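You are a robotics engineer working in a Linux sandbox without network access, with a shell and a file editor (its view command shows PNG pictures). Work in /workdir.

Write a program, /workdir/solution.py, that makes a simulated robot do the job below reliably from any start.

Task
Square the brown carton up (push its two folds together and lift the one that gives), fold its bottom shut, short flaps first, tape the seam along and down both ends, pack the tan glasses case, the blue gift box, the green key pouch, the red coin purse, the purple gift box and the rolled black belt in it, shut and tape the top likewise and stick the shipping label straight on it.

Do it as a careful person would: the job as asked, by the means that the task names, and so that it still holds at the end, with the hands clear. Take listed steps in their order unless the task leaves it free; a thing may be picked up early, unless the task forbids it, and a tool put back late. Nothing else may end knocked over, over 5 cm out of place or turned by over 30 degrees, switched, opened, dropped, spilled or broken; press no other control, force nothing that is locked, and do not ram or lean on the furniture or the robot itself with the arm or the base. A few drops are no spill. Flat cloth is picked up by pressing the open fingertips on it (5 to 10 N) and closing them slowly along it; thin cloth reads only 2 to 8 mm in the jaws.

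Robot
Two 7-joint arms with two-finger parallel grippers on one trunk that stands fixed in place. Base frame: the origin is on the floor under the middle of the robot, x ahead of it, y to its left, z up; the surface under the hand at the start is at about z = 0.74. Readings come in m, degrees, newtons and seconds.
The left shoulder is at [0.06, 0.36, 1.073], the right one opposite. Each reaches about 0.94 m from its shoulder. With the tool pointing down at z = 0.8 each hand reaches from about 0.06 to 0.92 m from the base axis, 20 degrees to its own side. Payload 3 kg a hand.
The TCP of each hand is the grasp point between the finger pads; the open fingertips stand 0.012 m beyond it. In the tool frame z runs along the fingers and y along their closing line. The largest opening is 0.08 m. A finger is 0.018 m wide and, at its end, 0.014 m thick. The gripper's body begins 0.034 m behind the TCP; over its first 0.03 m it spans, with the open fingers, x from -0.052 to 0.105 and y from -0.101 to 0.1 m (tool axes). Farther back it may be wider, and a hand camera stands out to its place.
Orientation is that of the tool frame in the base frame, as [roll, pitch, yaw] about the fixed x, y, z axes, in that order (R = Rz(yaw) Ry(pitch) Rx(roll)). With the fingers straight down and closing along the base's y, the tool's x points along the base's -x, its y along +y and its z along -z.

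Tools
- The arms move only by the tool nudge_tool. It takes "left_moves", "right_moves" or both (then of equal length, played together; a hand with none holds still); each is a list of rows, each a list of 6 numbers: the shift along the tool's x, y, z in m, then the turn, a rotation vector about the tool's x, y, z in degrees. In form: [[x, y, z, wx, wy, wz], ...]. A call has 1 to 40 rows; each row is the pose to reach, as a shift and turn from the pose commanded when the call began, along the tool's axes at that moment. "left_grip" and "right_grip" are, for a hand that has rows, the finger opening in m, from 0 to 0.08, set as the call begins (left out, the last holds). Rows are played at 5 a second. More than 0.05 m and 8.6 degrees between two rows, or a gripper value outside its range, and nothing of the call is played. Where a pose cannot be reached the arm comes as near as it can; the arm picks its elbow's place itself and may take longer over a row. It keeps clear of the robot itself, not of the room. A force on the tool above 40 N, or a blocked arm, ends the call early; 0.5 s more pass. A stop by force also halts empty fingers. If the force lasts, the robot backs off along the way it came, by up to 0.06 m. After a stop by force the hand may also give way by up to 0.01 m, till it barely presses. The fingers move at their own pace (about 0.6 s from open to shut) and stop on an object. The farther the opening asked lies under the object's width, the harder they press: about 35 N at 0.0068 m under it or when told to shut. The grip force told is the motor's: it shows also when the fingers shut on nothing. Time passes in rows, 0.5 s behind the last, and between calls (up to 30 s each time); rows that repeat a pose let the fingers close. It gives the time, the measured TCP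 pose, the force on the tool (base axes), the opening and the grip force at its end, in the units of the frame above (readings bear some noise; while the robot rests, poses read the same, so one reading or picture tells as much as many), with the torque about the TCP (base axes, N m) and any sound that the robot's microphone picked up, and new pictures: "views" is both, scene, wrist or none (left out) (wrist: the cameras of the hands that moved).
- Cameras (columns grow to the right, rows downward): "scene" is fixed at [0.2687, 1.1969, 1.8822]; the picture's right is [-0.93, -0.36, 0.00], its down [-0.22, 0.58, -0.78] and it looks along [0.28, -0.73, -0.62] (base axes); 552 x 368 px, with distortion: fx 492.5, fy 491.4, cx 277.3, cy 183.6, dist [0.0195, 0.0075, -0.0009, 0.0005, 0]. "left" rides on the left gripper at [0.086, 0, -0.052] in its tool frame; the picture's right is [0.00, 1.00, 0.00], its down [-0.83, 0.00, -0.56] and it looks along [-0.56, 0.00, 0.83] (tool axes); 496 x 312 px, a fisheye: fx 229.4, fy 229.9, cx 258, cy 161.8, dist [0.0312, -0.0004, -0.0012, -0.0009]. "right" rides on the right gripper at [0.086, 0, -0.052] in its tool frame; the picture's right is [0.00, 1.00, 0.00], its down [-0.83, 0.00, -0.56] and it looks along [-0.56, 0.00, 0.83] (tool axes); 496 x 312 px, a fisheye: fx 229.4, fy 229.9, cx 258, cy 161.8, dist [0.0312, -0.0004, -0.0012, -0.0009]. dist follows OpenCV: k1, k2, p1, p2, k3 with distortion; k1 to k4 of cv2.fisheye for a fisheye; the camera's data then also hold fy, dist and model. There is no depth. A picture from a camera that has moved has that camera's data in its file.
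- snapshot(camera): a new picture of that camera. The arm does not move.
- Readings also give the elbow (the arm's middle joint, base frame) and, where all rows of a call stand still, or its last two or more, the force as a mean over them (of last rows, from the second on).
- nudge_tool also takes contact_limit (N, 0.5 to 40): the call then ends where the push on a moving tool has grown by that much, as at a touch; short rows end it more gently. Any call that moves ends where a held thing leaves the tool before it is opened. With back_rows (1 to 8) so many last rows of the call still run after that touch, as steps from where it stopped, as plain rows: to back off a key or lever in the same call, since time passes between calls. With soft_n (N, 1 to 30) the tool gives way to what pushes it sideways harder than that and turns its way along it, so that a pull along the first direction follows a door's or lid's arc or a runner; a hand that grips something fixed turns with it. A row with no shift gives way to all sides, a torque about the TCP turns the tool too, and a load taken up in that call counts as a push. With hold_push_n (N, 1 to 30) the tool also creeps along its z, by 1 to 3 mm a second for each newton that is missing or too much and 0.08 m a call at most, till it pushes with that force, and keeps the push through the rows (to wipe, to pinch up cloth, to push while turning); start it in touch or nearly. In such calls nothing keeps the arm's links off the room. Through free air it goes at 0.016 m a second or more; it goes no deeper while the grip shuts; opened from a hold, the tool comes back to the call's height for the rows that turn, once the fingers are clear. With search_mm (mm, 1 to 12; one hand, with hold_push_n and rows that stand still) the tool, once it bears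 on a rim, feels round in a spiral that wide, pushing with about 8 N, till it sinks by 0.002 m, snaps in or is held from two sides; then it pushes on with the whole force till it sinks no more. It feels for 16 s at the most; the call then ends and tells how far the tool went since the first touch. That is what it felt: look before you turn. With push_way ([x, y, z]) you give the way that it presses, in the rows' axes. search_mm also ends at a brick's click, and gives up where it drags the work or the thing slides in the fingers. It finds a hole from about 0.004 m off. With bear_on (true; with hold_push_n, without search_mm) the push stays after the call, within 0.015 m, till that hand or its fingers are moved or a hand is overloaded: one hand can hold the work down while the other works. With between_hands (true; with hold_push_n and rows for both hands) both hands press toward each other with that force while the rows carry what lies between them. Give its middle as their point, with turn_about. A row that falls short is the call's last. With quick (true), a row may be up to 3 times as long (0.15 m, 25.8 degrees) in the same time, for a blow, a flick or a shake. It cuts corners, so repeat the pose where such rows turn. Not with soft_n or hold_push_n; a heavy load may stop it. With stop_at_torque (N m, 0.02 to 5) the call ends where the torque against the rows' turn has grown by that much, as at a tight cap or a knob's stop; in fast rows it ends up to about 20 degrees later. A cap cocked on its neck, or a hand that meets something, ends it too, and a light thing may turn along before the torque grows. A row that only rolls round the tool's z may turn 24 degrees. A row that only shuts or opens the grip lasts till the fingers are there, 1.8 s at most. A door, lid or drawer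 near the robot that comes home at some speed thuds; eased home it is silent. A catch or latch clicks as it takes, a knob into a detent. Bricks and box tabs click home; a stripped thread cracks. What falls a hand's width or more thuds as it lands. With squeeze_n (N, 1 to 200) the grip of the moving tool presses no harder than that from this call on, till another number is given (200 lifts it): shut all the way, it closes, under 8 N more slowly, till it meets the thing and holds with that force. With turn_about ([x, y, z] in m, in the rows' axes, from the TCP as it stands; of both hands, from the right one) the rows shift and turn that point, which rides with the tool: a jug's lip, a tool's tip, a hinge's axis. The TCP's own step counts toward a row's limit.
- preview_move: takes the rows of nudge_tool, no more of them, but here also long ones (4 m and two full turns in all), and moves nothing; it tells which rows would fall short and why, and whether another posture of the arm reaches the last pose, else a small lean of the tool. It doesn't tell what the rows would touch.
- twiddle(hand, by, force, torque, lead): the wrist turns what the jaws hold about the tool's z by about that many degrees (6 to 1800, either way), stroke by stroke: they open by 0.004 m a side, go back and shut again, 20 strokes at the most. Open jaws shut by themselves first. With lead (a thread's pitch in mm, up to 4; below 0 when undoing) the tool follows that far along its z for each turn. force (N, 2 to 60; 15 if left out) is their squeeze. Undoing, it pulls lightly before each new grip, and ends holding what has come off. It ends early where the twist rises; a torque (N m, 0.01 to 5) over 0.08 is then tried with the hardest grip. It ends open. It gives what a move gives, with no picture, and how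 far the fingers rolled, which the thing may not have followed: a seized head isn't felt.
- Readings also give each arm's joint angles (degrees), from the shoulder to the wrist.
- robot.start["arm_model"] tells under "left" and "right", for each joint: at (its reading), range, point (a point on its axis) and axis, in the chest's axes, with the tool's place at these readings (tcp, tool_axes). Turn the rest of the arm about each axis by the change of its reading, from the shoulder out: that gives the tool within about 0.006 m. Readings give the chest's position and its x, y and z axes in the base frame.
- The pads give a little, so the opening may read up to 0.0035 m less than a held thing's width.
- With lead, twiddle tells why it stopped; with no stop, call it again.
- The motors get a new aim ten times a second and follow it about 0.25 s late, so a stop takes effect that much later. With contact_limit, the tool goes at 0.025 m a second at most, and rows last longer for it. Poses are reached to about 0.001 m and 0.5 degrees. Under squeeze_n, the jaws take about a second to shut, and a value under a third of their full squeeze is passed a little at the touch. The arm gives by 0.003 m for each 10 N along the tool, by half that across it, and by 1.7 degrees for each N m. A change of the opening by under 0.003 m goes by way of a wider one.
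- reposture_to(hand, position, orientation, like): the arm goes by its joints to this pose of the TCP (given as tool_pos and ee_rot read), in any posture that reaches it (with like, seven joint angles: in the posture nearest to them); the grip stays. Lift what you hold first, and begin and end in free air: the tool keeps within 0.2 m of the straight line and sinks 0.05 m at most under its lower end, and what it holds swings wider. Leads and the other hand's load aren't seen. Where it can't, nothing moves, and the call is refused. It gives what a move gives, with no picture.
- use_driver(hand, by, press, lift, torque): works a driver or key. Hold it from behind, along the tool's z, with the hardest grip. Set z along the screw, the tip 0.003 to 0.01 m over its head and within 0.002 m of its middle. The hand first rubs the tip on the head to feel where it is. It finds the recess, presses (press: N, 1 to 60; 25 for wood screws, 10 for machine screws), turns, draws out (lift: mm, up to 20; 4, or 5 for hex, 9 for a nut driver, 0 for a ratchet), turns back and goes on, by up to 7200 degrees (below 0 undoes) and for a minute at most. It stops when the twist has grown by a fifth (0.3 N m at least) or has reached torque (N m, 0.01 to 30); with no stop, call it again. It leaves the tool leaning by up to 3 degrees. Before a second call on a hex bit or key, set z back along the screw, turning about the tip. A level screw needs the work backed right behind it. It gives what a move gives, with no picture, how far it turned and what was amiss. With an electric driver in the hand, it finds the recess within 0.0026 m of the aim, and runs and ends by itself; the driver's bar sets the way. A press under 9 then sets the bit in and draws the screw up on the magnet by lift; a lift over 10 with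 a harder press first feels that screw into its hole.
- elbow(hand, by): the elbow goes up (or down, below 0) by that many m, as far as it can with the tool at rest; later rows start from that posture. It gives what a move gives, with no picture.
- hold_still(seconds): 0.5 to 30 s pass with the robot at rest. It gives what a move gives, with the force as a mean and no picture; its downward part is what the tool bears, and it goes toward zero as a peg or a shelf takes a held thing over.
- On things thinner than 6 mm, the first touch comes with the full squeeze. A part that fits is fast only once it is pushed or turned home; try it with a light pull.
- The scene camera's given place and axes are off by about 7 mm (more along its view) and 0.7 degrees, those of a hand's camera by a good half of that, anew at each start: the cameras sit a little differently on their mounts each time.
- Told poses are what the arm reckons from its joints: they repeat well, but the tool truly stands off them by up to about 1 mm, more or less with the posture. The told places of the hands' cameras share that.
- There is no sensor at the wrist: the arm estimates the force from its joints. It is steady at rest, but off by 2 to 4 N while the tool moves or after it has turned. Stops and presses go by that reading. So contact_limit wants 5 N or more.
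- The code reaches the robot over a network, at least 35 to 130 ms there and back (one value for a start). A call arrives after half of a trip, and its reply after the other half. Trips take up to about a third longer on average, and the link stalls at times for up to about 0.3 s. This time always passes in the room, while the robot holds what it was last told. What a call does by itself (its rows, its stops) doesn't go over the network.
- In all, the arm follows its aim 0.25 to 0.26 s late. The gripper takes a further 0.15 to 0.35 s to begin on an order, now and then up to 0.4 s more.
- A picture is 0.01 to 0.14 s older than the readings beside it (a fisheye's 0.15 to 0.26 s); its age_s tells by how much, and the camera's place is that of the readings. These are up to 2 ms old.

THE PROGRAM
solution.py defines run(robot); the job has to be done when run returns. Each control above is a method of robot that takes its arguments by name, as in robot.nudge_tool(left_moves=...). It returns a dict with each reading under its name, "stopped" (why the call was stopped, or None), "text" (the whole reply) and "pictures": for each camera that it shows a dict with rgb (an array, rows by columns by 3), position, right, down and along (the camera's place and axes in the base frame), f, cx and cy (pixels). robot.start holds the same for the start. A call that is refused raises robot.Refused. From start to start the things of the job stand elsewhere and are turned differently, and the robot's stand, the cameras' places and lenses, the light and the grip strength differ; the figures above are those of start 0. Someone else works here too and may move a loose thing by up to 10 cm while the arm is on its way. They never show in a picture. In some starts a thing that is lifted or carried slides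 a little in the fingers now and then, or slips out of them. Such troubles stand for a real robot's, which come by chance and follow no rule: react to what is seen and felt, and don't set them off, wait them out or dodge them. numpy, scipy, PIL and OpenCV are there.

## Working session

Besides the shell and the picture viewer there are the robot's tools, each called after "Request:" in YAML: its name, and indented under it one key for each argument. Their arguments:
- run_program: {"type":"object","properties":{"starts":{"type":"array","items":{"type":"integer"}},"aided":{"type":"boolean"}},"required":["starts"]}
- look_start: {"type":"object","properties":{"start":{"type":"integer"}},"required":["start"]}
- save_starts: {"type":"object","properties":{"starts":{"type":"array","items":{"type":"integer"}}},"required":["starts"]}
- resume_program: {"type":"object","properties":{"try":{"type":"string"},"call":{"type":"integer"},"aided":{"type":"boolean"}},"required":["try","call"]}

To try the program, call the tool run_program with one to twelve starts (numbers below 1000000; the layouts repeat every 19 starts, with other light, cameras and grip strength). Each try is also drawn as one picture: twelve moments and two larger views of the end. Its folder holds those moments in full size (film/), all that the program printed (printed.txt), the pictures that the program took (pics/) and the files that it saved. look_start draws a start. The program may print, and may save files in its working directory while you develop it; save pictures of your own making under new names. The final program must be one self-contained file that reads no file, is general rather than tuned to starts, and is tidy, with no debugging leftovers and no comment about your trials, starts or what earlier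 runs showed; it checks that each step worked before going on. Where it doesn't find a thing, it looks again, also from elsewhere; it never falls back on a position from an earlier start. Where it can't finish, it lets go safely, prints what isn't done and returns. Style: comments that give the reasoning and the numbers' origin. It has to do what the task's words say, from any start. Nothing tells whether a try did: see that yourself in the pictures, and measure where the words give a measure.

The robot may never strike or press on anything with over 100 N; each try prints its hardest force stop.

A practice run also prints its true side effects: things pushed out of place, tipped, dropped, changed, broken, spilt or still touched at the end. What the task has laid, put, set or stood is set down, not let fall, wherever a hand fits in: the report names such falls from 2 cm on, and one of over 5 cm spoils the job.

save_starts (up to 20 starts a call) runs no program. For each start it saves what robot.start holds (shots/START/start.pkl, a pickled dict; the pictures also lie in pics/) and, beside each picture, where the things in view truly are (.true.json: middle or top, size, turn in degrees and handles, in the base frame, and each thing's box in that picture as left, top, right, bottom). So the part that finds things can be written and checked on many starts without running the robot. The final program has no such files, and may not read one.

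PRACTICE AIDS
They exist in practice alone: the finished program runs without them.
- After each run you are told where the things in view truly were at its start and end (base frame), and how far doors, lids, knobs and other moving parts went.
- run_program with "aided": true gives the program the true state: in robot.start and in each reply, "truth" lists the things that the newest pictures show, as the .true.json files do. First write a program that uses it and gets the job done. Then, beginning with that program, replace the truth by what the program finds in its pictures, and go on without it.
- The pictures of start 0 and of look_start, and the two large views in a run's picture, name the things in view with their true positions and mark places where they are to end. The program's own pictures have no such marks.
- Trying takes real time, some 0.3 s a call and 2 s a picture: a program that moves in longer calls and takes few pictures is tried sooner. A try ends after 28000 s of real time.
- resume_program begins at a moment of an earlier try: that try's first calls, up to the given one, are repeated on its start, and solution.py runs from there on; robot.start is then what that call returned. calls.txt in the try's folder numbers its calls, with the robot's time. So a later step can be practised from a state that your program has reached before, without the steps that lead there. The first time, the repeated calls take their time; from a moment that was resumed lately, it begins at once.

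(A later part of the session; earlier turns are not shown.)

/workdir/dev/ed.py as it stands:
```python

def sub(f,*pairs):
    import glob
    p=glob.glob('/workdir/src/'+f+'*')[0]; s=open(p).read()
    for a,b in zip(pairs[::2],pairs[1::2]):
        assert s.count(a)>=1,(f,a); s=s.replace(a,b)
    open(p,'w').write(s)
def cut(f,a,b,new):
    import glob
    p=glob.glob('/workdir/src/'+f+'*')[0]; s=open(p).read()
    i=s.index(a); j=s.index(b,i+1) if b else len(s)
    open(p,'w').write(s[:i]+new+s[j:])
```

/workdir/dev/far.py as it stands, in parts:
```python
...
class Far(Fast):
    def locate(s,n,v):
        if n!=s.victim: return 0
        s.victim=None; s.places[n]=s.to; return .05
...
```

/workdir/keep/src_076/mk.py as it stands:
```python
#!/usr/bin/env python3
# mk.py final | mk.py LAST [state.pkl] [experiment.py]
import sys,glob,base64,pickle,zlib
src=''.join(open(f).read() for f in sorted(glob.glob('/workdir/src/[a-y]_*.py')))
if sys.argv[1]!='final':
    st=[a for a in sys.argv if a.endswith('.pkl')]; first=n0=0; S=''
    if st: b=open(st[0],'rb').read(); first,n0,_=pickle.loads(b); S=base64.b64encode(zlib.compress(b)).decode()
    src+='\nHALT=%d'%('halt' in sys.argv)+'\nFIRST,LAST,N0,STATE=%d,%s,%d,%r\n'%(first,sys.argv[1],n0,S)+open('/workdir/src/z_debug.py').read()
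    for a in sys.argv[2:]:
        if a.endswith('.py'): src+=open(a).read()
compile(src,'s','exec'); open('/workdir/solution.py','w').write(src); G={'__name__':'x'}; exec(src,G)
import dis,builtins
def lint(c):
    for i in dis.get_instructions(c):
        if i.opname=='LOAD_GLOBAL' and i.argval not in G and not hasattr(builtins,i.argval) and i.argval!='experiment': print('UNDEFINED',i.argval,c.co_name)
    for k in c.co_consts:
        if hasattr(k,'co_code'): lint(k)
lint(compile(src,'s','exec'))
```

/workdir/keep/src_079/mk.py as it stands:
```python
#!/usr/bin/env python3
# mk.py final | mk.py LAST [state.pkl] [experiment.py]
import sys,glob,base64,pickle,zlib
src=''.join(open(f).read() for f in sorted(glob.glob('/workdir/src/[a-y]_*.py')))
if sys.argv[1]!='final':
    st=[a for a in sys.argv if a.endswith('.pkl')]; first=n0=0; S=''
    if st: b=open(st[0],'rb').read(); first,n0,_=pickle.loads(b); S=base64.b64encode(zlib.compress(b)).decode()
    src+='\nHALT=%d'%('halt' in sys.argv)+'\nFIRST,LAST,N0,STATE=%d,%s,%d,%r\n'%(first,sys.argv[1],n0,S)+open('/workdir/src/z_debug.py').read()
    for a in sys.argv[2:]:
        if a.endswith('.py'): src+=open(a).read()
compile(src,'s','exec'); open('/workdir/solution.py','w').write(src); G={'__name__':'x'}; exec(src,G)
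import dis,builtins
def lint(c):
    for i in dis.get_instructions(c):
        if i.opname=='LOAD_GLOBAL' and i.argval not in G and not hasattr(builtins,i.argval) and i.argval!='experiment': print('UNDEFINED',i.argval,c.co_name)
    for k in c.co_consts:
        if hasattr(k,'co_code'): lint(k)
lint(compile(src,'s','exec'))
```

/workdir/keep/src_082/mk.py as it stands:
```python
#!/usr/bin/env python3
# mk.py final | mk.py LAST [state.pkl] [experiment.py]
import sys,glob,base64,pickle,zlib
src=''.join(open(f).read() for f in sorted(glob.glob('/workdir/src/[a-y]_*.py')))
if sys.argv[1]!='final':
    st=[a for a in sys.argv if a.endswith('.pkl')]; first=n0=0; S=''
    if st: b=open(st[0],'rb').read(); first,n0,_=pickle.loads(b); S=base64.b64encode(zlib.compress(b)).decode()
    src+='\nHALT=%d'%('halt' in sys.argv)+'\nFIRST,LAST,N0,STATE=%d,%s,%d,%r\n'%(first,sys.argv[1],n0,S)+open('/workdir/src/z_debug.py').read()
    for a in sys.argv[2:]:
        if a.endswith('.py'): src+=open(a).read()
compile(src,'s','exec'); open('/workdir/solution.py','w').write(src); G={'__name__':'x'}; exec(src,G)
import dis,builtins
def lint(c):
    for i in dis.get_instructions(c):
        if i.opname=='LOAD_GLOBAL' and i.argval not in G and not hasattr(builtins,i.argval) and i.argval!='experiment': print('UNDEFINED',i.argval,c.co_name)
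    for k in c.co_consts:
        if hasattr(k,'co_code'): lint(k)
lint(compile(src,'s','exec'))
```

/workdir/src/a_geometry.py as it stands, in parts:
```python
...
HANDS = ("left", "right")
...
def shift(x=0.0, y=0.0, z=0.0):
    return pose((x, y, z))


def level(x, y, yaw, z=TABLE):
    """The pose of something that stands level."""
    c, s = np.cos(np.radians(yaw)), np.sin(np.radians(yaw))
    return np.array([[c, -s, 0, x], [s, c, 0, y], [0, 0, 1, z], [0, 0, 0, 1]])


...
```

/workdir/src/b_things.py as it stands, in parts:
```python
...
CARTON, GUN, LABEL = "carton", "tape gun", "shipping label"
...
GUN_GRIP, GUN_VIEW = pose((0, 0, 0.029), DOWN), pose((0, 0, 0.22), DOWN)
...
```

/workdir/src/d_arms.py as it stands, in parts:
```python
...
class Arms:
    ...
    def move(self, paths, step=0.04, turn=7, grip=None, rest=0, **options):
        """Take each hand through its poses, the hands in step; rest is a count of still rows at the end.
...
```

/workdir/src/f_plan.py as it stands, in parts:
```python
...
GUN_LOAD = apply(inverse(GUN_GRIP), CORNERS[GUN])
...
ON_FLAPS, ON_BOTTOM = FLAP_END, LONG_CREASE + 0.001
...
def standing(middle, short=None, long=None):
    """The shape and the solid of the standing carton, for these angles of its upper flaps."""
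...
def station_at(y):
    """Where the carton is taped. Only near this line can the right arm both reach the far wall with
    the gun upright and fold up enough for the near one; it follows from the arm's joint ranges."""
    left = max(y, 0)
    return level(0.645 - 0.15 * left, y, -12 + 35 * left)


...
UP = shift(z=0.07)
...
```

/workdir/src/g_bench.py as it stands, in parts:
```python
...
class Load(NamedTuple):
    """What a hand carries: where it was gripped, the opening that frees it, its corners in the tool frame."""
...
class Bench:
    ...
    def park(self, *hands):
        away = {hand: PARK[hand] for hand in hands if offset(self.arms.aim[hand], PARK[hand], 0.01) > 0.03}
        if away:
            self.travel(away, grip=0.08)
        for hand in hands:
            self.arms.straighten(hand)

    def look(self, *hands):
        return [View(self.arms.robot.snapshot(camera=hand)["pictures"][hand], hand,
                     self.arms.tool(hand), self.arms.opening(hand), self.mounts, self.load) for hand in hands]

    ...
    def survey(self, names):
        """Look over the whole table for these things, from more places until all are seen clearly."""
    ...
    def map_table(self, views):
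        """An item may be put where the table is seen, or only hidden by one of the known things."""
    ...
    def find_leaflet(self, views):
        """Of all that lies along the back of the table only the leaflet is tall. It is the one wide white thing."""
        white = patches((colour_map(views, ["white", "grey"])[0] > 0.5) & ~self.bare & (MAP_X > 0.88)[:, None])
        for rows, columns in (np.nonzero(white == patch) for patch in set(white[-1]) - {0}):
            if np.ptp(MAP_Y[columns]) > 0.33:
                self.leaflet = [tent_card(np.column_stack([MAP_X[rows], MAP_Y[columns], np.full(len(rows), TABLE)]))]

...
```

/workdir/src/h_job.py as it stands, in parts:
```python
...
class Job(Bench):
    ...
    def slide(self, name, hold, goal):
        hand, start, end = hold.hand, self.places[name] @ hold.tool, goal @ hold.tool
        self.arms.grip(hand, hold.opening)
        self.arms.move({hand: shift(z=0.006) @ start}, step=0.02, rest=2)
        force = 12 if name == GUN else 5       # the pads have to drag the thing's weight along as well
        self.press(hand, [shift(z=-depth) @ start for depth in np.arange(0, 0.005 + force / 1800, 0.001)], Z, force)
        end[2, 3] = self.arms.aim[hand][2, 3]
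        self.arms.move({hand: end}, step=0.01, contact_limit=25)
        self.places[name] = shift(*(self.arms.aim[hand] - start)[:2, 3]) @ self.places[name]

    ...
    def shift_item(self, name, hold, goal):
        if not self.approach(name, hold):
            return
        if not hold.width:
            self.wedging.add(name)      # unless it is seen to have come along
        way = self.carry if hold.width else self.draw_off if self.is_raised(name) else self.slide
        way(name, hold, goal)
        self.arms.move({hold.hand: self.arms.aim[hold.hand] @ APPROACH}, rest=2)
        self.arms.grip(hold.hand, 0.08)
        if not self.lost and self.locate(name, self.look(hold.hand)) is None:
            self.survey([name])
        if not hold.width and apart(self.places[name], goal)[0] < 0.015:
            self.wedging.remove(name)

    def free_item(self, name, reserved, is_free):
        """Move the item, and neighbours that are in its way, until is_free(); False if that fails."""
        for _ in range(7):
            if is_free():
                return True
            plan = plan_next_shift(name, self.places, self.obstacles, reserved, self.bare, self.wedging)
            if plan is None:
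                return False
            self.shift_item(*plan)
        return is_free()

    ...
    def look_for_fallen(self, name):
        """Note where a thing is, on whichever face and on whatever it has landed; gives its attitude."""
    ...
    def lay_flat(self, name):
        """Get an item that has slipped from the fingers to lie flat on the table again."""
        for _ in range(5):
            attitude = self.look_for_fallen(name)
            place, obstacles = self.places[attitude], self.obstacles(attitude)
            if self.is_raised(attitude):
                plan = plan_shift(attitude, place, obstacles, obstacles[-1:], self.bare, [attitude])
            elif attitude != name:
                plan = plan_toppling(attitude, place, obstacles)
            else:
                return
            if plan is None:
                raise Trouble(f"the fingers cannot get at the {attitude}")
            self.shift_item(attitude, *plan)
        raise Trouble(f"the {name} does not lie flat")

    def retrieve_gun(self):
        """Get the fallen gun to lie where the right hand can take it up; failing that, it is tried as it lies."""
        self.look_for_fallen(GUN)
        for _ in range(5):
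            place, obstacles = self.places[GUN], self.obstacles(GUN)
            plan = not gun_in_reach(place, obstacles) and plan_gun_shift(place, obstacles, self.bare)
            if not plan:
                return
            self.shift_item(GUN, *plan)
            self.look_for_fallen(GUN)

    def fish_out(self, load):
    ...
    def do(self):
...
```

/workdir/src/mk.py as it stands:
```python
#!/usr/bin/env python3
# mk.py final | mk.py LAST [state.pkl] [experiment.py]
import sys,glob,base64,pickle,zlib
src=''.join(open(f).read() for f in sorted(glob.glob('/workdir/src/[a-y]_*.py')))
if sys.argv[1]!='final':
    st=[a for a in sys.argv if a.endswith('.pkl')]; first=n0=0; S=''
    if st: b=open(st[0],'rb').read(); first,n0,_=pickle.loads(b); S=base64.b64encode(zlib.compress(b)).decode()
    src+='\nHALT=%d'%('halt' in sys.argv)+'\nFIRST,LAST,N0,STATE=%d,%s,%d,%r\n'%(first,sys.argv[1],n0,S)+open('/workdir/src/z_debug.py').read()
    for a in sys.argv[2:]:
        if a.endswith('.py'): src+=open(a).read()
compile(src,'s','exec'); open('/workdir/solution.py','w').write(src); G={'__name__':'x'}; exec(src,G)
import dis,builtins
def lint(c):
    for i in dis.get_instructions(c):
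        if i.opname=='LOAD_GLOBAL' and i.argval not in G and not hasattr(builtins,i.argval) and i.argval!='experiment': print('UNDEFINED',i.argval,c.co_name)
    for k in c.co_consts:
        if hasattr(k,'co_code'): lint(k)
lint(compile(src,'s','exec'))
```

```bash
cd /workdir && cat > /tmp/e.py <<'EOF'
exec(open('/workdir/dev/ed.py').read())
sub('h_','''np.arange(0, 0.005 + force / 1800, 0.001)], Z, force)''','''np.arange(0, 0.003 + force / 1000, 0.001)], Z, force)''',
'''        if not self.lost and self.locate(name, self.look(hold.hand)) is None:
''','''        may_have_tipped = self.lost and name != GUN
        if not may_have_tipped and self.locate(name, self.look(hold.hand)) is None:
''','''        for _ in range(5):
            place, obstacles = self.places[GUN], self.obstacles(GUN)
''','''        for _ in range(7):
            place, obstacles = self.places[GUN], self.obstacles(GUN)
''','''            self.shift_item(GUN, *plan)
            self.look_for_fallen(GUN)
''','''            self.shift_item(GUN, *plan)
''')
EOF
python3 /tmp/e.py && cat > dev/x6.py <<'EOF'

def adopt(job,middle,names):
    job.middle=middle; job.carton_shape,job.carton_solid=standing(middle,None,50); job.short,job.long=None,50
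    job.park(*HANDS); v=job.survey(names); job.map_table(v); job.find_leaflet(v)
def experiment(job):
    global TRIES
    TRIES=2
    adopt(job,ON_BOTTOM,[CARTON,GUN,LABEL]); home=level(.722,-.170,5)@shift(-.034,-.017)
    job.station=station_at(round(job.places[CARTON][1,3],2))
    job.gun_home=home@GUN_GRIP; job.lost=Load(GUN,'right',job.gun_home,.045,GUN_LOAD)
    job.look_for_fallen=lambda n: n
    st=[('stock',job.take_stock),('park',lambda: job.park(*HANDS)),('fetch',job.fetch_gun),('lift',lambda: job.arms.move({'right':UP@job.arms.aim['right']},step=.01)),('back',job.return_gun),('see',lambda: job.survey([GUN]))]; job.steps=lambda: st; job.do()
EOF
src/mk.py 25 dev/x6.py && sed -n 330,500p src/h_job.py
```

```text
        if self.arms.move(both(creases, folding_long, sweep(0, 88, 5)), contact_limit=22):
            raise Trouble("the long flaps jam")
        self.arms.wait(10)
        self.arms.move(both(creases, folding_long, sweep(80, 20, 10)))
        self.expect(self.places[CARTON], None, 50)

    # ---- taping

    def fetch_gun(self):
        self.visit(GUN, {"right": GUN_VIEW}, grip=0.08)
        tool = self.places[GUN] @ GUN_GRIP
        self.arms.move({"right": tool @ shift(z=-0.04)}, grip=GUN_OPENING)
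        if self.arms.move({"right": tool}, contact_limit=10):
            raise Trouble("the hand met something on its way to the tape gun")
        # A push on the roller pries the jaws open, unless a finger is braced against the roll.
        # That is about 3 mm away; to be sure of it the fingers slide on, and push the gun along.
        self.arms.grip("right", GUN_HANDLE_WIDTH + 0.002)
        self.arms.move({"right": tool @ shift(-0.012)}, step=0.003)
        if abs(self.arms.grip("right", 0) - GUN_HANDLE_WIDTH) > 0.004:
            self.arms.grip("right", GUN_OPENING)
            raise Trouble("the fingers missed the tape gun's handle")
        if self.gun_home is None:
            self.gun_home = tool @ shift(-0.003)
        self.load = Load(GUN, "right", self.gun_home, GUN_OPENING, GUN_LOAD)

    def gun_has_slid(self, view):
        """Whether the handle's end, 123 mm behind the grip, has come into view; the load is noted as it now is."""
        handle = np.linspace((0, 0, -0.014), (0.085, 0, -0.014), 50)
        share = view.share(["red"], apply(self.arms.tool("right"), handle))
        slid = 0.123 - 0.085 * share if share < 0.95 else 0
        self.load = self.load._replace(taken_at=self.gun_home @ shift(slid), corners=GUN_LOAD - slid * X)
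        return slid > 0

    def return_gun(self):
        self.gun_has_slid(*self.look("right"))
        self.places[GUN] = self.gun_home @ inverse(GUN_GRIP)
        self.put_back()

    def handle_distance(self, view):
        """How far the held gun's handle is from the hand camera, by how wide it looks."""
        camera, shares = pose(view.camera()[:3, 3], self.arms.tool("right")[:3, :3]), []
        for x in np.linspace(-0.010, 0.002, 7):     # lines across the handle, 80 mm long and 38 mm from the camera
            redness, _, brightness = view.tones_along(camera, (x, -0.04, 0.038), (x, 0.04, 0.038)).T
            lit = brightness > -2                   # where the handle nearly touches the lens it is black
            red = ~lit | (redness > np.percentile(redness[lit], 90) - 0.45)     # card is 0.6 less red
            stretch = np.cumsum(~red)               # only the middle stretch counts: the red purse may lie beside it
            shares.append(np.mean(red & (stretch == stretch[len(red) // 2])))
        return 0.038 * GUN_HANDLE_WIDTH / (0.08 * np.median(shares))

    def bring_to_station(self):
        """Slide the carton back if it has been dragged off the place where the gun reaches both ends."""
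        self.watch_carton()
        if offset(self.places[CARTON], self.station) > 0.025:
            start, end = (place @ shift(z=self.middle) for place in (self.places[CARTON], self.station))
            self.park(*HANDS)
            self.travel({hand: start @ clamping_low(hand, 0.022) for hand in HANDS}, grip=0.07)
            self.clamp(both(start, clamping_low, [-0.004]))
            self.arms.move(both(end, clamping_low, [-0.004, 0.022]), step=0.01, turn=3)
            self.places[CARTON] = self.station
            self.park(*HANDS)
            self.watch_carton()

    def raise_gun(self):
        """Stand the gun up a gun's length to the right of the carton, and bring it to the far wall.

        While it is level its weight nearly turns it between the pads, so it is carried gently, and only just
        above the items. If it has turned all the same it is gripped anew, and if it turns again that is allowed for.
        """
        lying_flat, top = self.handle_distance(*self.look("right")), self.long_creases()
        low = TABLE + 0.06 - top[2, 3]
        self.arms.move({"right": shift(z=0.05) @ self.arms.aim["right"]}, step=0.007)
        self.travel({"right": top @ shift(y=-0.38) @ taping(ON_WALL + 0.016, low, 0)}, GUN_LOAD, 0.016, 5)
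        self.roll((ON_WALL + 0.016, low, 1), (ON_WALL + 0.013, -TAPE_LEG, 1), step=0.04)
        view, = self.look("right")
        if self.gun_has_slid(view):
            raise Trouble("the tape gun has slid in the fingers")
        # The lines are 82 mm from the grip. A gun that has held firm reads 0 to 2.6 degrees.
        droop = np.degrees((lying_flat - self.handle_distance(view)) / 0.082) - 1
        limit, self.droop = 12 if self.droop else 2.5, droop if 2.5 < abs(droop) < 12 else 0
        if abs(droop) > limit:
            raise Trouble("the tape gun has turned in the fingers")

    def gun_at(self, x, z, lean):
        return self.long_creases() @ taping(x, z, lean) @ pose(rotation=rot(Y, -self.droop))

    def roll(self, *places, step=0.004):
        self.arms.move({"right": [self.gun_at(*place) for place in places]}, step=step, turn=5)

    def tape_far_wall(self):
        self.arms.sounds = ""
        # Arm and carton give about 13 mm before the tape's end takes; a softer try leaves no mark.
        for x in ON_WALL - np.arange(0.013, 0.026, 0.003):
            self.roll((x + 0.012, -TAPE_LEG, 1), step=0.01)
            self.roll((x, -TAPE_LEG, 1), (x, -0.028, 1))
            if "rip" in self.arms.sounds:
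                break
        else:
            raise Trouble("no tape came off the roll on the far wall")
        self.roll((x - 0.002, -0.025, 1), (x - 0.003, -0.004, 1))

    def tape_seam(self):
        # Round both edges the roller stays clear of the card, where it would catch; the tape wraps by itself.
        self.roll((ON_WALL, 0, 1), (END + 0.011, 0.008, 1), (END + 0.005, 0.016, 1),
                  (END - 0.004, 0.02, 1), (END - 0.014, 0.021, 0))
        heights = np.arange(0.018, 0.002, -0.001)
        z = heights[self.press("right", [self.gun_at(END - 0.014, height, 0) for height in heights], Z, 5)]
        self.roll((0.04, z, 0), step=0.008)
        self.expect(self.places[CARTON], None, None)
        self.change_hold()
        self.arms.sounds = ""
        # The arm cannot fold up enough to keep the gun upright, so it leans more and more.
        self.roll((-0.05, z, -20), (-0.08, z, -35), (-0.112, z - 0.002, -50), (-0.12, z - 0.002, -55), step=0.01)
        if "rip" not in self.arms.sounds:
            raise Trouble("no tape came off the roll along the seam")
        self.roll((-END - 0.004, z, -55), (-END - 0.012, 0.008, -60), (-ON_WALL - 0.006, -0.01, -70),
                  (-ON_WALL - 0.006, -0.023, -78), step=0.006)

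    def tape_near_wall(self):
        arms, top = self.arms, self.long_creases()
        arms.sounds = ""
        depths = np.arange(-0.002, 0.02, 0.002) - ON_WALL
        touch = depths[self.press("right", [self.gun_at(x, -0.023, -78) for x in depths], -top[:3, 0], 4.5)]
        for x in touch + np.arange(0.001, 0.008, 0.002):
            self.roll((x, -0.023, -78))
            if "rip" in arms.sounds:
                break
        self.roll((x + 0.001, -TAPE_LEG, -78))
        # Standing the gun up on its roller brings the blade to the tape, at about 40 degrees.
        self.roll(*[(x, -TAPE_LEG, lean) for lean in sweep(-78, -46, 4)], step=0.02)
        for depth, lean in product((0, 0.003, 0.006), (-42, -38)):
            self.roll((x + depth, -TAPE_LEG, lean), step=0.008)
            if "snap" in arms.sounds:
                break
        self.roll((-ON_WALL - 0.05, -TAPE_LEG, lean), step=0.012)
        arms.move({"right": shift(0, -0.2, 0.05) @ top @ taping(-ON_WALL - 0.06, -0.05, -20)})
        arms.move({"left": UP @ arms.aim["left"]})
        if "rip" not in arms.sounds or "snap" not in arms.sounds:
            raise Trouble("the tape was not heard to take on the near wall and to be cut")

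    def change_hold(self):
        """The left hand leaves the seam to the gun and holds the carton from the side."""
        top = self.long_creases()
        self.arms.move({"left": [shift(z=0.04) @ top @ HOLD_ASTRIDE, top @ shift(0, 0.17, 0.06) @ HOLD_ASTRIDE,
                                 top @ shift(-0.03, 0.08, 0.05) @ HOLD_ASIDE, top @ shift(z=0.02) @ HOLD_ASIDE]})
        self.arms.land({"left": top @ HOLD_ASIDE})

    def seal(self):
        """One strip: up the far wall, along the seam toward the robot, and down the near wall."""
        if self.strip_cut:      # the gun has slipped on its way back
            self.fetch_gun()
        else:
            self.bring_to_station()
            self.park("right")
            self.travel({"left": shift(z=0.11) @ self.long_creases() @ HOLD_ASTRIDE}, grip=0.08)
            self.arms.land({"left": self.long_creases() @ HOLD_ASTRIDE})
            self.fetch_gun()
            if self.is_raised(GUN):     # it has fallen on an item, and the grip is only exact from the table
                self.return_gun()
                self.fetch_gun()
            self.raise_gun()
            self.tape_far_wall()
            self.tape_seam()
            self.tape_near_wall()
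            self.strip_cut = True
        self.return_gun()
        self.strip_cut, self.gun_home = False, None
        for where, contrast in self.tape_contrasts().items():
            if contrast < 0.08:
                raise Trouble(f"no tape is seen on the {where}")

    def tape_contrasts(self):
```

Request:
resume_program:
  try: "082_start347"
  call: 402
  aided: true

```text
start 347: the program ran to its end; ended at 1300 s after 93 calls; force stops 0; side effects: none; picture: runs/086_start347/film.png
truly, at the start (base frame, m): brown carton middle [0.743, 0.198, 0.742], turned -98.0 degrees; tan glasses case middle [0.701, 0.576, 0.756], turned 5.0 degrees; brown carton inside top [0.699, 0.204, 0.828], turned -98.0 degrees; blue gift box middle [0.823, -0.374, 0.751], turned -111.0 degrees; green key pouch middle [0.696, -0.303, 0.751], turned -1.0 degrees; red coin purse middle [0.74, 0.378, 0.752], turned -2.0 degrees; purple gift box middle [0.921, -0.34, 0.754], turned -179.0 degrees; rolled black belt middle [0.63, 0.402, 0.755], turned -79.0 degrees; shipping label middle [0.868, 0.401, 0.815], turned -89.0 degrees; red tape gun middle [0.725, -0.173, 0.769], turned 5.0 degrees; brown carton back wall middle [0.72, 0.029, 0.752], turned to 178.0 degrees (shut 90.0, open 0.0); brown carton back bottom flap middle [0.627, 0.042, 0.752], turned to 0.0 degrees (shut 90.0, open 0.0); brown carton left bottom flap middle [0.659, 0.245, 0.749], turned to 0.0 degrees (shut 90.0, open 0.0); brown carton back top flap middle [0.813, 0.017, 0.752], turned to 0.0 degrees (shut 90.0, open 0.0); brown carton front bottom flap middle [0.65, 0.21, 0.742], turned to 0.0 degrees (shut 90.0, open 0.0); brown carton left wall middle [0.748, 0.232, 0.749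], turned to 2.0 degrees (shut 90.0, open 0.0)
truly, at the end (base frame, m): brown carton middle [0.624, -0.019, 0.792], turned 171.0 degrees; shipping label middle [0.868, 0.401, 0.815], turned -89.0 degrees; brown carton back top flap middle [0.64, 0.119, 0.869], turned to 53.0 degrees (shut 90.0, open 0.0); red tape gun middle [0.717, -0.169, 0.769], turned 5.0 degrees; brown carton front top flap middle [0.629, 0.015, 0.869], turned to 52.9 degrees (shut 90.0, open 0.0); brown carton back wall middle [0.645, 0.153, 0.792], turned to 91.8 degrees (shut 90.0, open 0.0); label feeder middle [0.894, 0.401, 0.777], turned -89.0 degrees; brown carton left top flap middle [0.712, 0.054, 0.84], turned to 88.8 degrees (shut 90.0, open 0.0); brown carton right top flap middle [0.557, 0.08, 0.84], turned to 88.8 degrees (shut 90.0, open 0.0); brown carton left wall middle [0.755, 0.049, 0.792], turned to 88.2 degrees (shut 90.0, open 0.0); brown carton right wall middle [0.514, 0.086, 0.792], turned to 88.2 degrees (shut 90.0, open 0.0)
truly, parts that move: brown carton back wall turns from 90 (shut) to 0 (open) degrees: 178 at the start, 91.8 to 178 on the way, 91.8 at the end; brown carton back bottom flap turns from 90 (shut) to 0 (open) degrees: 0 at the start, 0 to 90 on the way, 90 at the end; brown carton left bottom flap turns from 90 (shut) to 0 (open) degrees: 0 at the start, 0 to 89.7 on the way, 89.7 at the end; brown carton back top flap turns from 90 (shut) to 0 (open) degrees: 0 at the start, 0 to 53 on the way, 53 at the end; brown carton front bottom flap turns from 90 (shut) to 0 (open) degrees: 0 at the start, 0 to 90 on the way, 90 at the end; brown carton left wall turns from 90 (shut) to 0 (open) degrees: 2 at the start, 2 to 88.2 on the way, 88.2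 at the end; brown carton front top flap turns from 90 (shut) to 0 (open) degrees: 52.9 at the start, 52.9 to 52.9 on the way, 52.9 at the end; brown carton right top flap turns from 90 (shut) to 0 (open) degrees: 88.8 at the start, 88.8 to 88.8 on the way, 88.8 at the end
```

```bash
cd /workdir && grep -hE '^(FALLEN|LOST|SHIFT|LOC tape|Trying|TROUBLE|EXC|Not|Done)|STOP' runs/086_start347/log.txt | cut -c1-150; (time OMP_NUM_THREADS=1 timeout 170 python3 dev/dry.py "range(0,19,3)") 2>&1 | tail -14; src/mk.py final; awk 'length>120' solution.py | head; python3 -m pyflakes solution.py 2>&1 | head; wc -l solution.py
```

```text
SHIFT tape gun right slide 858 50 740
LOC tape (846 98 -98.2) err(1 0 1) off 0 f0.90
LOC tape (855 47 -96.6) err(1 -0 0) off 7 f0.87
SHIFT tape gun right slide 760 -118 740
LOC tape (856 47 -96.7) err(2 1 0) off 1 f0.95
LOC tape (753 -124 -96.5) err(2 1 0) off 9 f0.96
SHIFT tape gun right carry 760 -160 740
LOC tape (751 -124 -96.8) err(-0 1 0) off 2 f0.91
LOC tape (761 -160 -44.6) err(-0 -0 0) off 2 f0.90
LOC tape (763 -160 -44.6) err(1 0 0) off 2 f0.99
Done.
0 st-0.00 t59 sh5 1:l shipping@slide126 1, 2:l arm-carton@square_up224 -8 
3 st-0.00 t35 sh3 2:l arm-carton@square_up224 -9 
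6 st-0.00 t46 sh3 2:l arm-carton@square_up224 -8, 14:r j7@pack599 5 
9 st0.01 t41 sh4 2:l arm-carton@square_up224 -5 
12 st0.03 t37 sh3 2:l arm-carton@square_up224 -5 
15 st-0.00 t24 sh2 2:l arm-carton@square_up224 -7 
18 st-0.00 t17 sh1 2:l arm-carton@square_up224 -7 

real	2m22.464s
user	4m20.735s
sys	0m0.297s
python3.13: No module named pyflakes
2342 solution.py
```

```bash
cd /workdir && cp solution.py keep/final_087.py && rm -rf keep/src_087 && cp -r src keep/src_087 && grep -nE 'open\(|pickle|truth|debug' solution.py | head
```

```text
(no output)
```

Request:
run_program:
  starts: [357,358,359,360,361,362,363,364,365,366,367,368]

```text
start 357: the program ran to its end; ended at 1198 s after 452 calls; force stops 0; side effects: none; picture: runs/087_start357/film.png
truly, at the start (base frame, m): brown carton middle [0.738, 0.085, 0.742], turned -90.0 degrees; tan glasses case middle [0.608, 0.483, 0.756], turned -77.0 degrees; brown carton inside top [0.693, 0.085, 0.828], turned -90.0 degrees; blue gift box middle [0.819, -0.485, 0.751], turned 177.0 degrees; green key pouch middle [0.603, -0.438, 0.751], turned 75.0 degrees; red coin purse middle [0.736, 0.469, 0.752], turned 40.0 degrees; purple gift box middle [0.919, -0.475, 0.754], turned -99.0 degrees; rolled black belt middle [0.61, 0.356, 0.755], turned -43.0 degrees; shipping label middle [0.848, 0.35, 0.815], turned -90.0 degrees; brown carton back bottom flap middle [0.644, -0.085, 0.752], turned to 0.0 degrees (shut 90.0, open 0.0); brown carton back wall middle [0.738, -0.085, 0.752], turned to 178.0 degrees (shut 90.0, open 0.0); red tape gun middle [0.752, -0.3, 0.769], turned 0.0 degrees; brown carton front bottom flap middle [0.644, 0.085, 0.742], turned to 0.0 degrees (shut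 90.0, open 0.0); brown carton left bottom flap middle [0.648, 0.12, 0.749], turned to 0.0 degrees (shut 90.0, open 0.0); brown carton back top flap middle [0.832, -0.085, 0.752], turned to 0.0 degrees (shut 90.0, open 0.0); brown carton left wall middle [0.738, 0.12, 0.749], turned to 2.0 degrees (shut 90.0, open 0.0)
truly, at the end (base frame, m): brown carton middle [0.636, -0.089, 0.792], turned 168.0 degrees; shipping label middle [0.644, -0.046, 0.845], turned -101.0 degrees; red tape gun middle [0.747, -0.295, 0.769], turned 1.0 degrees; brown carton front top flap middle [0.645, -0.047, 0.843], turned to 90.2 degrees (shut 90.0, open 0.0); brown carton back top flap middle [0.658, 0.039, 0.843], turned to 89.8 degrees (shut 90.0, open 0.0); brown carton back wall middle [0.667, 0.082, 0.792], turned to 91.8 degrees (shut 90.0, open 0.0); brown carton right top flap middle [0.575, 0.013, 0.839], turned to 89.9 degrees (shut 90.0, open 0.0); label feeder middle [0.874, 0.35, 0.777], turned -90.0 degrees
truly, parts that move: brown carton back bottom flap turns from 90 (shut) to 0 (open) degrees: 0 at the start, 0 to 90.3 on the way, 90 at the end; brown carton back wall turns from 90 (shut) to 0 (open) degrees: 178 at the start, 48.3 to 178 on the way, 91.8 at the end; brown carton front bottom flap turns from 90 (shut) to 0 (open) degrees: 0 at the start, 0 to 90.3 on the way, 90 at the end; brown carton left bottom flap turns from 90 (shut) to 0 (open) degrees: 0 at the start, 0 to 148.7 on the way, 89.7 at the end; brown carton back top flap turns from 90 (shut) to 0 (open) degrees: 0 at the start, -68.1 to 90 on the way, 89.8 at the end; brown carton left wall turns from 90 (shut) to 0 (open) degrees: 2 at the start, 2 to 131.7 on the way, 88.2 at the end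; brown carton left top flap turns from 90 (shut) to 0 (open) degrees: 0 at the start, -68.6 to 142.7 on the way, 89.9 at the end; brown carton right bottom flap turns from 90 (shut) to 0 (open) degrees: -0 at the start, -0 to 149.3 on the way, 89.7 at the end
Done.

start 358: the program ran to its end; ended at 1203 s after 444 calls; force stops 0; side effects: none; picture: runs/087_start358/film.png
truly, at the start (base frame, m): brown carton middle [0.669, 0.104, 0.742], turned -92.0 degrees; tan glasses case middle [0.71, 0.363, 0.756], turned -109.0 degrees; brown carton inside top [0.624, 0.106, 0.828], turned -92.0 degrees; blue gift box middle [0.634, -0.452, 0.751], turned 81.0 degrees; green key pouch middle [0.746, -0.416, 0.751], turned -7.0 degrees; red coin purse middle [0.595, 0.32, 0.752], turned -87.0 degrees; purple gift box middle [0.917, -0.451, 0.754], turned -139.0 degrees; rolled black belt middle [0.601, 0.54, 0.755], turned -67.0 degrees; shipping label middle [0.83, 0.424, 0.815], turned -101.0 degrees; red tape gun middle [0.777, -0.269, 0.769], turned 7.0 degrees; brown carton back wall middle [0.664, -0.065, 0.752], turned to 178.0 degrees (shut 90.0, open 0.0); brown carton right bottom flap middle [0.573, -0.098, 0.745], turned to -0.0 degrees (shut 90.0, open 0.0); brown carton back bottom flap middle [0.57, -0.063, 0.752], turned to 0.0 degrees (shut 90.0, open 0.0); brown carton back top flap middle [0.758, -0.068, 0.752], turned to 0.0 degrees (shut 90.0, open 0.0); brown carton left bottom flap middle [0.58, 0.142, 0.749], turned to 0.0 degrees (shut 90.0, open 0.0); brown carton left wall middle [0.67, 0.139, 0.749], turned to 2.0 degrees (shut 90.0, open 0.0)
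truly, at the end (base frame, m): brown carton middle [0.635, -0.09, 0.792], turned 167.0 degrees; shipping label middle [0.642, -0.047, 0.845], turned -103.0 degrees; red tape gun middle [0.77, -0.264, 0.769], turned 8.0 degrees; brown carton front top flap middle [0.645, -0.048, 0.843], turned to 90.2 degrees (shut 90.0, open 0.0); brown carton back top flap middle [0.659, 0.038, 0.843], turned to 90.0 degrees (shut 90.0, open 0.0); label feeder middle [0.855, 0.419, 0.777], turned -101.0 degrees; brown carton back wall middle [0.669, 0.08, 0.792], turned to 91.8 degrees (shut 90.0, open 0.0); brown carton right top flap middle [0.576, 0.014, 0.839], turned to 89.9 degrees (shut 90.0, open 0.0)
truly, parts that move: brown carton back wall turns from 90 (shut) to 0 (open) degrees: 178 at the start, 48.3 to 178 on the way, 91.8 at the end; brown carton right bottom flap turns from 90 (shut) to 0 (open) degrees: -0 at the start, -0 to 149.8 on the way, 89.7 at the end; brown carton back bottom flap turns from 90 (shut) to 0 (open) degrees: 0 at the start, 0 to 90 on the way, 90 at the end; brown carton back top flap turns from 90 (shut) to 0 (open) degrees: 0 at the start, -66.5 to 90.3 on the way, 90 at the end; brown carton left bottom flap turns from 90 (shut) to 0 (open) degrees: 0 at the start, 0 to 150.6 on the way, 89.7 at the end; brown carton left wall turns from 90 (shut) to 0 (open) degrees: 2 at the start, 2 to 131.7 on the way, 88.2 at the end; brown carton front bottom flap turns from 90 (shut) to 0 (open) degrees: 0 at the start, -0.2 to 90.3 on the way, 90 at the end; brown carton front top flap turns from 90 (shut) to 0 (open) degrees: 0 at the start, -67.2 to 90.3 on the way, 90.2 at the end
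Done.

start 359: the program ran to its end; ended at 1273 s after 476 calls; force stops 0; side effects: none; picture: runs/087_start359/film.png
truly, at the start (base frame, m): brown carton middle [0.707, 0.202, 0.742], turned -95.0 degrees; tan glasses case middle [0.674, 0.571, 0.756], turned -76.0 degrees; brown carton inside top [0.662, 0.206, 0.828], turned -95.0 degrees; blue gift box middle [0.893, -0.335, 0.751], turned 131.0 degrees; green key pouch middle [0.629, -0.357, 0.751], turned 39.0 degrees; red coin purse middle [0.938, 0.274, 0.752], turned -107.0 degrees; purple gift box middle [0.747, -0.323, 0.754], turned -83.0 degrees; rolled black belt middle [0.69, 0.435, 0.755], turned -145.0 degrees; shipping label middle [0.857, 0.453, 0.815], turned -75.0 degrees; brown carton back bottom flap middle [0.599, 0.041, 0.752], turned to 0.0 degrees (shut 90.0, open 0.0); brown carton back wall middle [0.692, 0.033, 0.752], turned to 178.0 degrees (shut 90.0, open 0.0); brown carton left bottom flap middle [0.62, 0.245, 0.749], turned to 0.0 degrees (shut 90.0, open 0.0); brown carton front bottom flap middle [0.613, 0.21, 0.742], turned to 0.0 degrees (shut 90.0, open 0.0); brown carton back top flap middle [0.786, 0.024, 0.752], turned to 0.0 degrees (shut 90.0, open 0.0); brown carton left wall middle [0.71, 0.237, 0.749], turned to 2.0 degrees (shut 90.0, open 0.0); red tape gun middle [0.797, -0.169, 0.769], turned -4.0 degrees
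truly, at the end (base frame, m): brown carton middle [0.627, -0.04, 0.792], turned 170.0 degrees; shipping label middle [0.635, 0.002, 0.845], turned -100.0 degrees; brown carton back top flap middle [0.646, 0.089, 0.843], turned to 90.0 degrees (shut 90.0, open 0.0); brown carton back wall middle [0.653, 0.132, 0.792], turned to 91.8 degrees (shut 90.0, open 0.0); brown carton right top flap middle [0.563, 0.061, 0.839], turned to 89.9 degrees (shut 90.0, open 0.0); brown carton right wall middle [0.52, 0.068, 0.792], turned to 88.2 degrees (shut 90.0, open 0.0)
truly, parts that move: brown carton back bottom flap turns from 90 (shut) to 0 (open) degrees: 0 at the start, 0 to 90.1 on the way, 90 at the end; brown carton back wall turns from 90 (shut) to 0 (open) degrees: 178 at the start, 48.2 to 178 on the way, 91.8 at the end; brown carton left bottom flap turns from 90 (shut) to 0 (open) degrees: 0 at the start, 0 to 149.9 on the way, 89.7 at the end; brown carton front bottom flap turns from 90 (shut) to 0 (open) degrees: 0 at the start, -0.1 to 90.3 on the way, 90 at the end; brown carton back top flap turns from 90 (shut) to 0 (open) degrees: 0 at the start, -67.1 to 90.2 on the way, 90 at the end; brown carton left wall turns from 90 (shut) to 0 (open) degrees: 2 at the start, 2 to 131.8 on the way, 88.2 at the end; brown carton left top flap turns from 90 (shut) to 0 (open) degrees: 0 at the start, -68 to 142.8 on the way, 89.9 at the end; brown carton right bottom flap turns from 90 (shut) to 0 (open) degrees: -0 at the start, -0 to 149.2 on the way, 89.7 at the end
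Trying to tape the top: the load slipped out of the fingers.
Done.

start 360: the program ran to its end; ended at 1203 s after 461 calls; force stops 0; side effects: none; picture: runs/087_start360/film.png
truly, at the start (base frame, m): brown carton middle [0.738, 0.085, 0.742], turned -90.0 degrees; tan glasses case middle [0.811, 0.472, 0.756], turned -163.0 degrees; brown carton inside top [0.693, 0.085, 0.828], turned -90.0 degrees; blue gift box middle [0.788, -0.481, 0.751], turned 73.0 degrees; green key pouch middle [0.625, -0.495, 0.751], turned 34.0 degrees; red coin purse middle [0.627, 0.459, 0.752], turned -164.0 degrees; purple gift box middle [0.894, -0.499, 0.754], turned -22.0 degrees; rolled black belt middle [0.625, 0.331, 0.755], turned 91.0 degrees; shipping label middle [0.848, 0.35, 0.815], turned -90.0 degrees; red tape gun middle [0.752, -0.3, 0.769], turned 0.0 degrees; brown carton back bottom flap middle [0.644, -0.085, 0.752], turned to 0.0 degrees (shut 90.0, open 0.0); brown carton left bottom flap middle [0.648, 0.12, 0.749], turned to 0.0 degrees (shut 90.0, open 0.0); brown carton back wall middle [0.738, -0.085, 0.752], turned to 178.0 degrees (shut 90.0, open 0.0); brown carton front bottom flap middle [0.644, 0.085, 0.742], turned to 0.0 degrees (shut 90.0, open 0.0); brown carton left wall middle [0.738, 0.12, 0.749], turned to 2.0 degrees (shut 90.0, open 0.0); brown carton back top flap middle [0.832, -0.085, 0.752], turned to 0.0 degrees (shut 90.0, open 0.0)
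truly, at the end (base frame, m): brown carton middle [0.634, -0.089, 0.792], turned 169.0 degrees; shipping label middle [0.642, -0.047, 0.845], turned -101.0 degrees; red tape gun middle [0.746, -0.296, 0.769], turned 0.0 degrees; brown carton front top flap middle [0.643, -0.047, 0.843], turned to 90.2 degrees (shut 90.0, open 0.0); brown carton back top flap middle [0.655, 0.04, 0.843], turned to 90.0 degrees (shut 90.0, open 0.0); brown carton back wall middle [0.664, 0.082, 0.792], turned to 91.8 degrees (shut 90.0, open 0.0); brown carton right top flap middle [0.572, 0.013, 0.839], turned to 89.9 degrees (shut 90.0, open 0.0); label feeder middle [0.874, 0.35, 0.777], turned -90.0 degrees
truly, parts that move: brown carton back bottom flap turns from 90 (shut) to 0 (open) degrees: 0 at the start, 0 to 90.2 on the way, 90 at the end; brown carton left bottom flap turns from 90 (shut) to 0 (open) degrees: 0 at the start, 0 to 150.7 on the way, 89.7 at the end; brown carton back wall turns from 90 (shut) to 0 (open) degrees: 178 at the start, 47.9 to 178 on the way, 91.8 at the end; brown carton front bottom flap turns from 90 (shut) to 0 (open) degrees: 0 at the start, -0.1 to 90.3 on the way, 90 at the end; brown carton left wall turns from 90 (shut) to 0 (open) degrees: 2 at the start, 2 to 132.1 on the way, 88.2 at the end; brown carton back top flap turns from 90 (shut) to 0 (open) degrees: 0 at the start, -68.3 to 90.2 on the way, 90 at the end; brown carton left top flap turns from 90 (shut) to 0 (open) degrees: 0 at the start, -68.8 to 142.7 on the way, 89.9 at the end; brown carton right bottom flap turns from 90 (shut) to 0 (open) degrees: -0 at the start, -0 to 150.3 on the way, 89.7 at the end
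Trying to make room round the carton: the carton did not slide along.
Done.

start 361: the program ran to its end; ended at 1228 s after 437 calls; force stops 0; side effects: none; picture: runs/087_start361/film.png
truly, at the start (base frame, m): brown carton middle [0.708, -0.007, 0.742], turned -105.0 degrees; tan glasses case middle [0.753, 0.232, 0.756], turned 85.0 degrees; brown carton inside top [0.665, 0.004, 0.828], turned -105.0 degrees; blue gift box middle [0.856, -0.623, 0.751], turned 150.0 degrees; green key pouch middle [0.818, -0.505, 0.751], turned -62.0 degrees; red coin purse middle [0.904, -0.104, 0.752], turned -137.0 degrees; purple gift box middle [0.62, -0.58, 0.754], turned 58.0 degrees; rolled black belt middle [0.667, 0.213, 0.755], turned -47.0 degrees; shipping label middle [0.876, 0.267, 0.815], turned -102.0 degrees; brown carton left bottom flap middle [0.63, 0.05, 0.749], turned to 0.0 degrees (shut 90.0, open 0.0); brown carton right bottom flap middle [0.568, -0.182, 0.745], turned to -0.0 degrees (shut 90.0, open 0.0); brown carton left wall middle [0.717, 0.027, 0.749], turned to 2.0 degrees (shut 90.0, open 0.0); brown carton back bottom flap middle [0.573, -0.147, 0.752], turned to 0.0 degrees (shut 90.0, open 0.0); brown carton right wall middle [0.655, -0.205, 0.745], turned to 2.0 degrees (shut 90.0, open 0.0); label feeder middle [0.901, 0.261, 0.777], turned -102.0 degrees; brown carton front bottom flap middle [0.617, 0.017, 0.742], turned to 0.0 degrees (shut 90.0, open 0.0)
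truly, at the end (base frame, m): brown carton middle [0.559, 0.002, 0.792], turned 87.0 degrees; tan glasses case middle [0.646, 0.012, 0.76], turned -1.0 degrees; brown carton inside top [0.646, -0.003, 0.748], turned 87.0 degrees; blue gift box middle [0.648, 0.091, 0.759], turned -1.0 degrees; green key pouch middle [0.646, -0.049, 0.758], turned -1.0 degrees; red coin purse middle [0.643, -0.094, 0.76], turned -1.0 degrees; purple gift box middle [0.644, 0.006, 0.79], turned -3.0 degrees; rolled black belt middle [0.589, 0.188, 0.768], turned -20.0 degrees; shipping label middle [0.876, 0.267, 0.815], turned -102.0 degrees; brown carton left top flap middle [0.639, -0.145, 0.876], turned to -32.5 degrees (shut 90.0, open 0.0); brown carton right top flap middle [0.652, 0.145, 0.876], turned to -32.5 degrees (shut 90.0, open 0.0); brown carton left wall middle [0.639, -0.121, 0.793], turned to 87.7 degrees (shut 90.0, open 0.0); red tape gun middle [0.782, -0.356, 0.769], turned -8.0 degrees; brown carton right wall middle [0.652, 0.122, 0.793], turned to 87.7 degrees (shut 90.0, open 0.0); brown carton front top flap middle [0.535, 0.003, 0.879], turned to -32.5 degrees (shut 90.0, open 0.0)
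truly, parts that move: brown carton left bottom flap turns from 90 (shut) to 0 (open) degrees: 0 at the start, 0 to 150 on the way, 89.8 at the end; brown carton right bottom flap turns from 90 (shut) to 0 (open) degrees: -0 at the start, -0 to 149 on the way, 89.8 at the end; brown carton left wall turns from 90 (shut) to 0 (open) degrees: 2 at the start, 2 to 132 on the way, 87.7 at the end; brown carton back bottom flap turns from 90 (shut) to 0 (open) degrees: 0 at the start, 0 to 89.9 on the way, 89.9 at the end; brown carton right wall turns from 90 (shut) to 0 (open) degrees: 2 at the start, 2 to 132 on the way, 87.7 at the end; brown carton front bottom flap turns from 90 (shut) to 0 (open) degrees: 0 at the start, -0.2 to 90.3 on the way, 90.1 at the end; brown carton back wall turns from 90 (shut) to 0 (open) degrees: 178 at the start, 48 to 178 on the way, 92.3 at the end; brown carton left top flap turns from 90 (shut) to 0 (open) degrees: 0 at the start, -67.9 to 0 on the way, -32.5 at the end
Trying to pack the rolled black belt: the load slipped out of the fingers.
Trying to pack the rolled black belt: the fingers cannot get at the rolled black belt on its side.
Trying to pack the rolled black belt: the fingers cannot get at the rolled black belt on its side.
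Trying to pack the rolled black belt: the fingers cannot get at the rolled black belt on its side.
Trying to pack the rolled black belt: the fingers cannot get at the rolled black belt on its side.
Trying to pack the rolled black belt: the fingers cannot get at the rolled black belt on its side.
Trying to pack the rolled black belt: the fingers cannot get at the rolled black belt on its side.
Trying to pack the rolled black belt: the fingers cannot get at the rolled black belt on its side.
Not done: pack the rolled black belt; fold the short top flaps; turn the top's seam to the robot; fold the long top flaps; tape the top; peel the label off its feeder; lay the label on the top; press the label on; take the hands away

start 362: the program ran to its end; ended at 1300 s after 496 calls; force stops 0; side effects: none; picture: runs/087_start362/film.png
truly, at the start (base frame, m): tan glasses case middle [0.614, 0.364, 0.756], turned -32.0 degrees; brown carton inside top [0.686, 0.086, 0.828], turned -88.0 degrees; blue gift box middle [0.786, -0.384, 0.751], turned 0.0 degrees; green key pouch middle [0.627, -0.434, 0.751], turned 93.0 degrees; red coin purse middle [0.825, 0.293, 0.752], turned -173.0 degrees; purple gift box middle [0.922, -0.465, 0.754], turned -127.0 degrees; rolled black belt middle [0.628, 0.246, 0.755], turned -6.0 degrees; shipping label middle [0.79, 0.422, 0.815], turned -105.0 degrees; red tape gun middle [0.731, -0.266, 0.769], turned -4.0 degrees; brown carton back bottom flap middle [0.643, -0.085, 0.752], turned to 0.0 degrees (shut 90.0, open 0.0); brown carton back wall middle [0.737, -0.082, 0.752], turned to 178.0 degrees (shut 90.0, open 0.0); brown carton back top flap middle [0.831, -0.078, 0.752], turned to 0.0 degrees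 (shut 90.0, open 0.0); brown carton left bottom flap middle [0.64, 0.12, 0.749], turned to 0.0 degrees (shut 90.0, open 0.0); brown carton front bottom flap middle [0.637, 0.084, 0.742], turned to 0.0 degrees (shut 90.0, open 0.0); label feeder middle [0.816, 0.415, 0.777], turned -105.0 degrees; brown carton left wall middle [0.73, 0.123, 0.749], turned to 2.0 degrees (shut 90.0, open 0.0)
truly, at the end (base frame, m): brown carton middle [0.632, -0.09, 0.792], turned 168.0 degrees; shipping label middle [0.641, -0.048, 0.845], turned -102.0 degrees; red tape gun middle [0.724, -0.262, 0.769], turned -4.0 degrees; label feeder middle [0.815, 0.415, 0.777], turned -105.0 degrees; brown carton front top flap middle [0.641, -0.048, 0.843], turned to 90.2 degrees (shut 90.0, open 0.0); brown carton back top flap middle [0.654, 0.038, 0.843], turned to 90.1 degrees (shut 90.0, open 0.0); brown carton back wall middle [0.662, 0.081, 0.792], turned to 91.8 degrees (shut 90.0, open 0.0); brown carton right top flap middle [0.57, 0.012, 0.839], turned to 89.9 degrees (shut 90.0, open 0.0)
truly, parts that move: brown carton back bottom flap turns from 90 (shut) to 0 (open) degrees: 0 at the start, 0 to 90.1 on the way, 90 at the end; brown carton back wall turns from 90 (shut) to 0 (open) degrees: 178 at the start, 48 to 178 on the way, 91.8 at the end; brown carton back top flap turns from 90 (shut) to 0 (open) degrees: 0 at the start, -66.9 to 90.3 on the way, 90.1 at the end; brown carton left bottom flap turns from 90 (shut) to 0 (open) degrees: 0 at the start, 0 to 149.4 on the way, 89.7 at the end; brown carton front bottom flap turns from 90 (shut) to 0 (open) degrees: 0 at the start, -0.1 to 90.3 on the way, 90 at the end; brown carton left wall turns from 90 (shut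) to 0 (open) degrees: 2 at the start, 2 to 132 on the way, 88.2 at the end; brown carton left top flap turns from 90 (shut) to 0 (open) degrees: 0 at the start, -68 to 142.7 on the way, 89.9 at the end; brown carton front top flap turns from 90 (shut) to 0 (open) degrees: 0 at the start, -67.2 to 90.3 on the way, 90.2 at the end
Done.

start 363: the program ran to its end; ended at 1800 s after 727 calls; force stops 0; side effects: none; picture: runs/087_start363/film.png
truly, at the start (base frame, m): brown carton middle [0.738, 0.035, 0.742], turned -90.0 degrees; tan glasses case middle [0.737, 0.368, 0.756], turned 106.0 degrees; brown carton inside top [0.693, 0.035, 0.828], turned -90.0 degrees; blue gift box middle [0.707, -0.547, 0.751], turned -17.0 degrees; green key pouch middle [0.595, -0.501, 0.751], turned 97.0 degrees; red coin purse middle [0.735, 0.24, 0.752], turned -167.0 degrees; purple gift box middle [0.88, -0.517, 0.754], turned 151.0 degrees; rolled black belt middle [0.64, 0.277, 0.755], turned 103.0 degrees; shipping label middle [0.848, 0.3, 0.815], turned -90.0 degrees; brown carton back bottom flap middle [0.644, -0.135, 0.752], turned to 0.0 degrees (shut 90.0, open 0.0); brown carton right bottom flap middle [0.648, -0.17, 0.745], turned to -0.0 degrees (shut 90.0, open 0.0); brown carton back wall middle [0.738, -0.135, 0.752], turned to 178.0 degrees (shut 90.0, open 0.0); brown carton front bottom flap middle [0.644, 0.035, 0.742], turned to 0.0 degrees (shut 90.0, open 0.0); brown carton left bottom flap middle [0.648, 0.07, 0.749], turned to 0.0 degrees (shut 90.0, open 0.0); red tape gun middle [0.752, -0.35, 0.769], turned 0.0 degrees; brown carton back top flap middle [0.832, -0.135, 0.752], turned to 0.0 degrees (shut 90.0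, open 0.0)
truly, at the end (base frame, m): brown carton middle [0.636, -0.091, 0.792], turned 168.0 degrees; shipping label middle [0.64, -0.047, 0.845], turned -102.0 degrees; red tape gun middle [0.752, -0.342, 0.769], turned 3.0 degrees; brown carton front top flap middle [0.645, -0.049, 0.843], turned to 90.0 degrees (shut 90.0, open 0.0); brown carton back top flap middle [0.659, 0.038, 0.843], turned to 89.6 degrees (shut 90.0, open 0.0); brown carton back wall middle [0.668, 0.08, 0.792], turned to 91.8 degrees (shut 90.0, open 0.0); brown carton right top flap middle [0.575, 0.012, 0.839], turned to 89.8 degrees (shut 90.0, open 0.0); label feeder middle [0.874, 0.3, 0.777], turned -90.0 degrees
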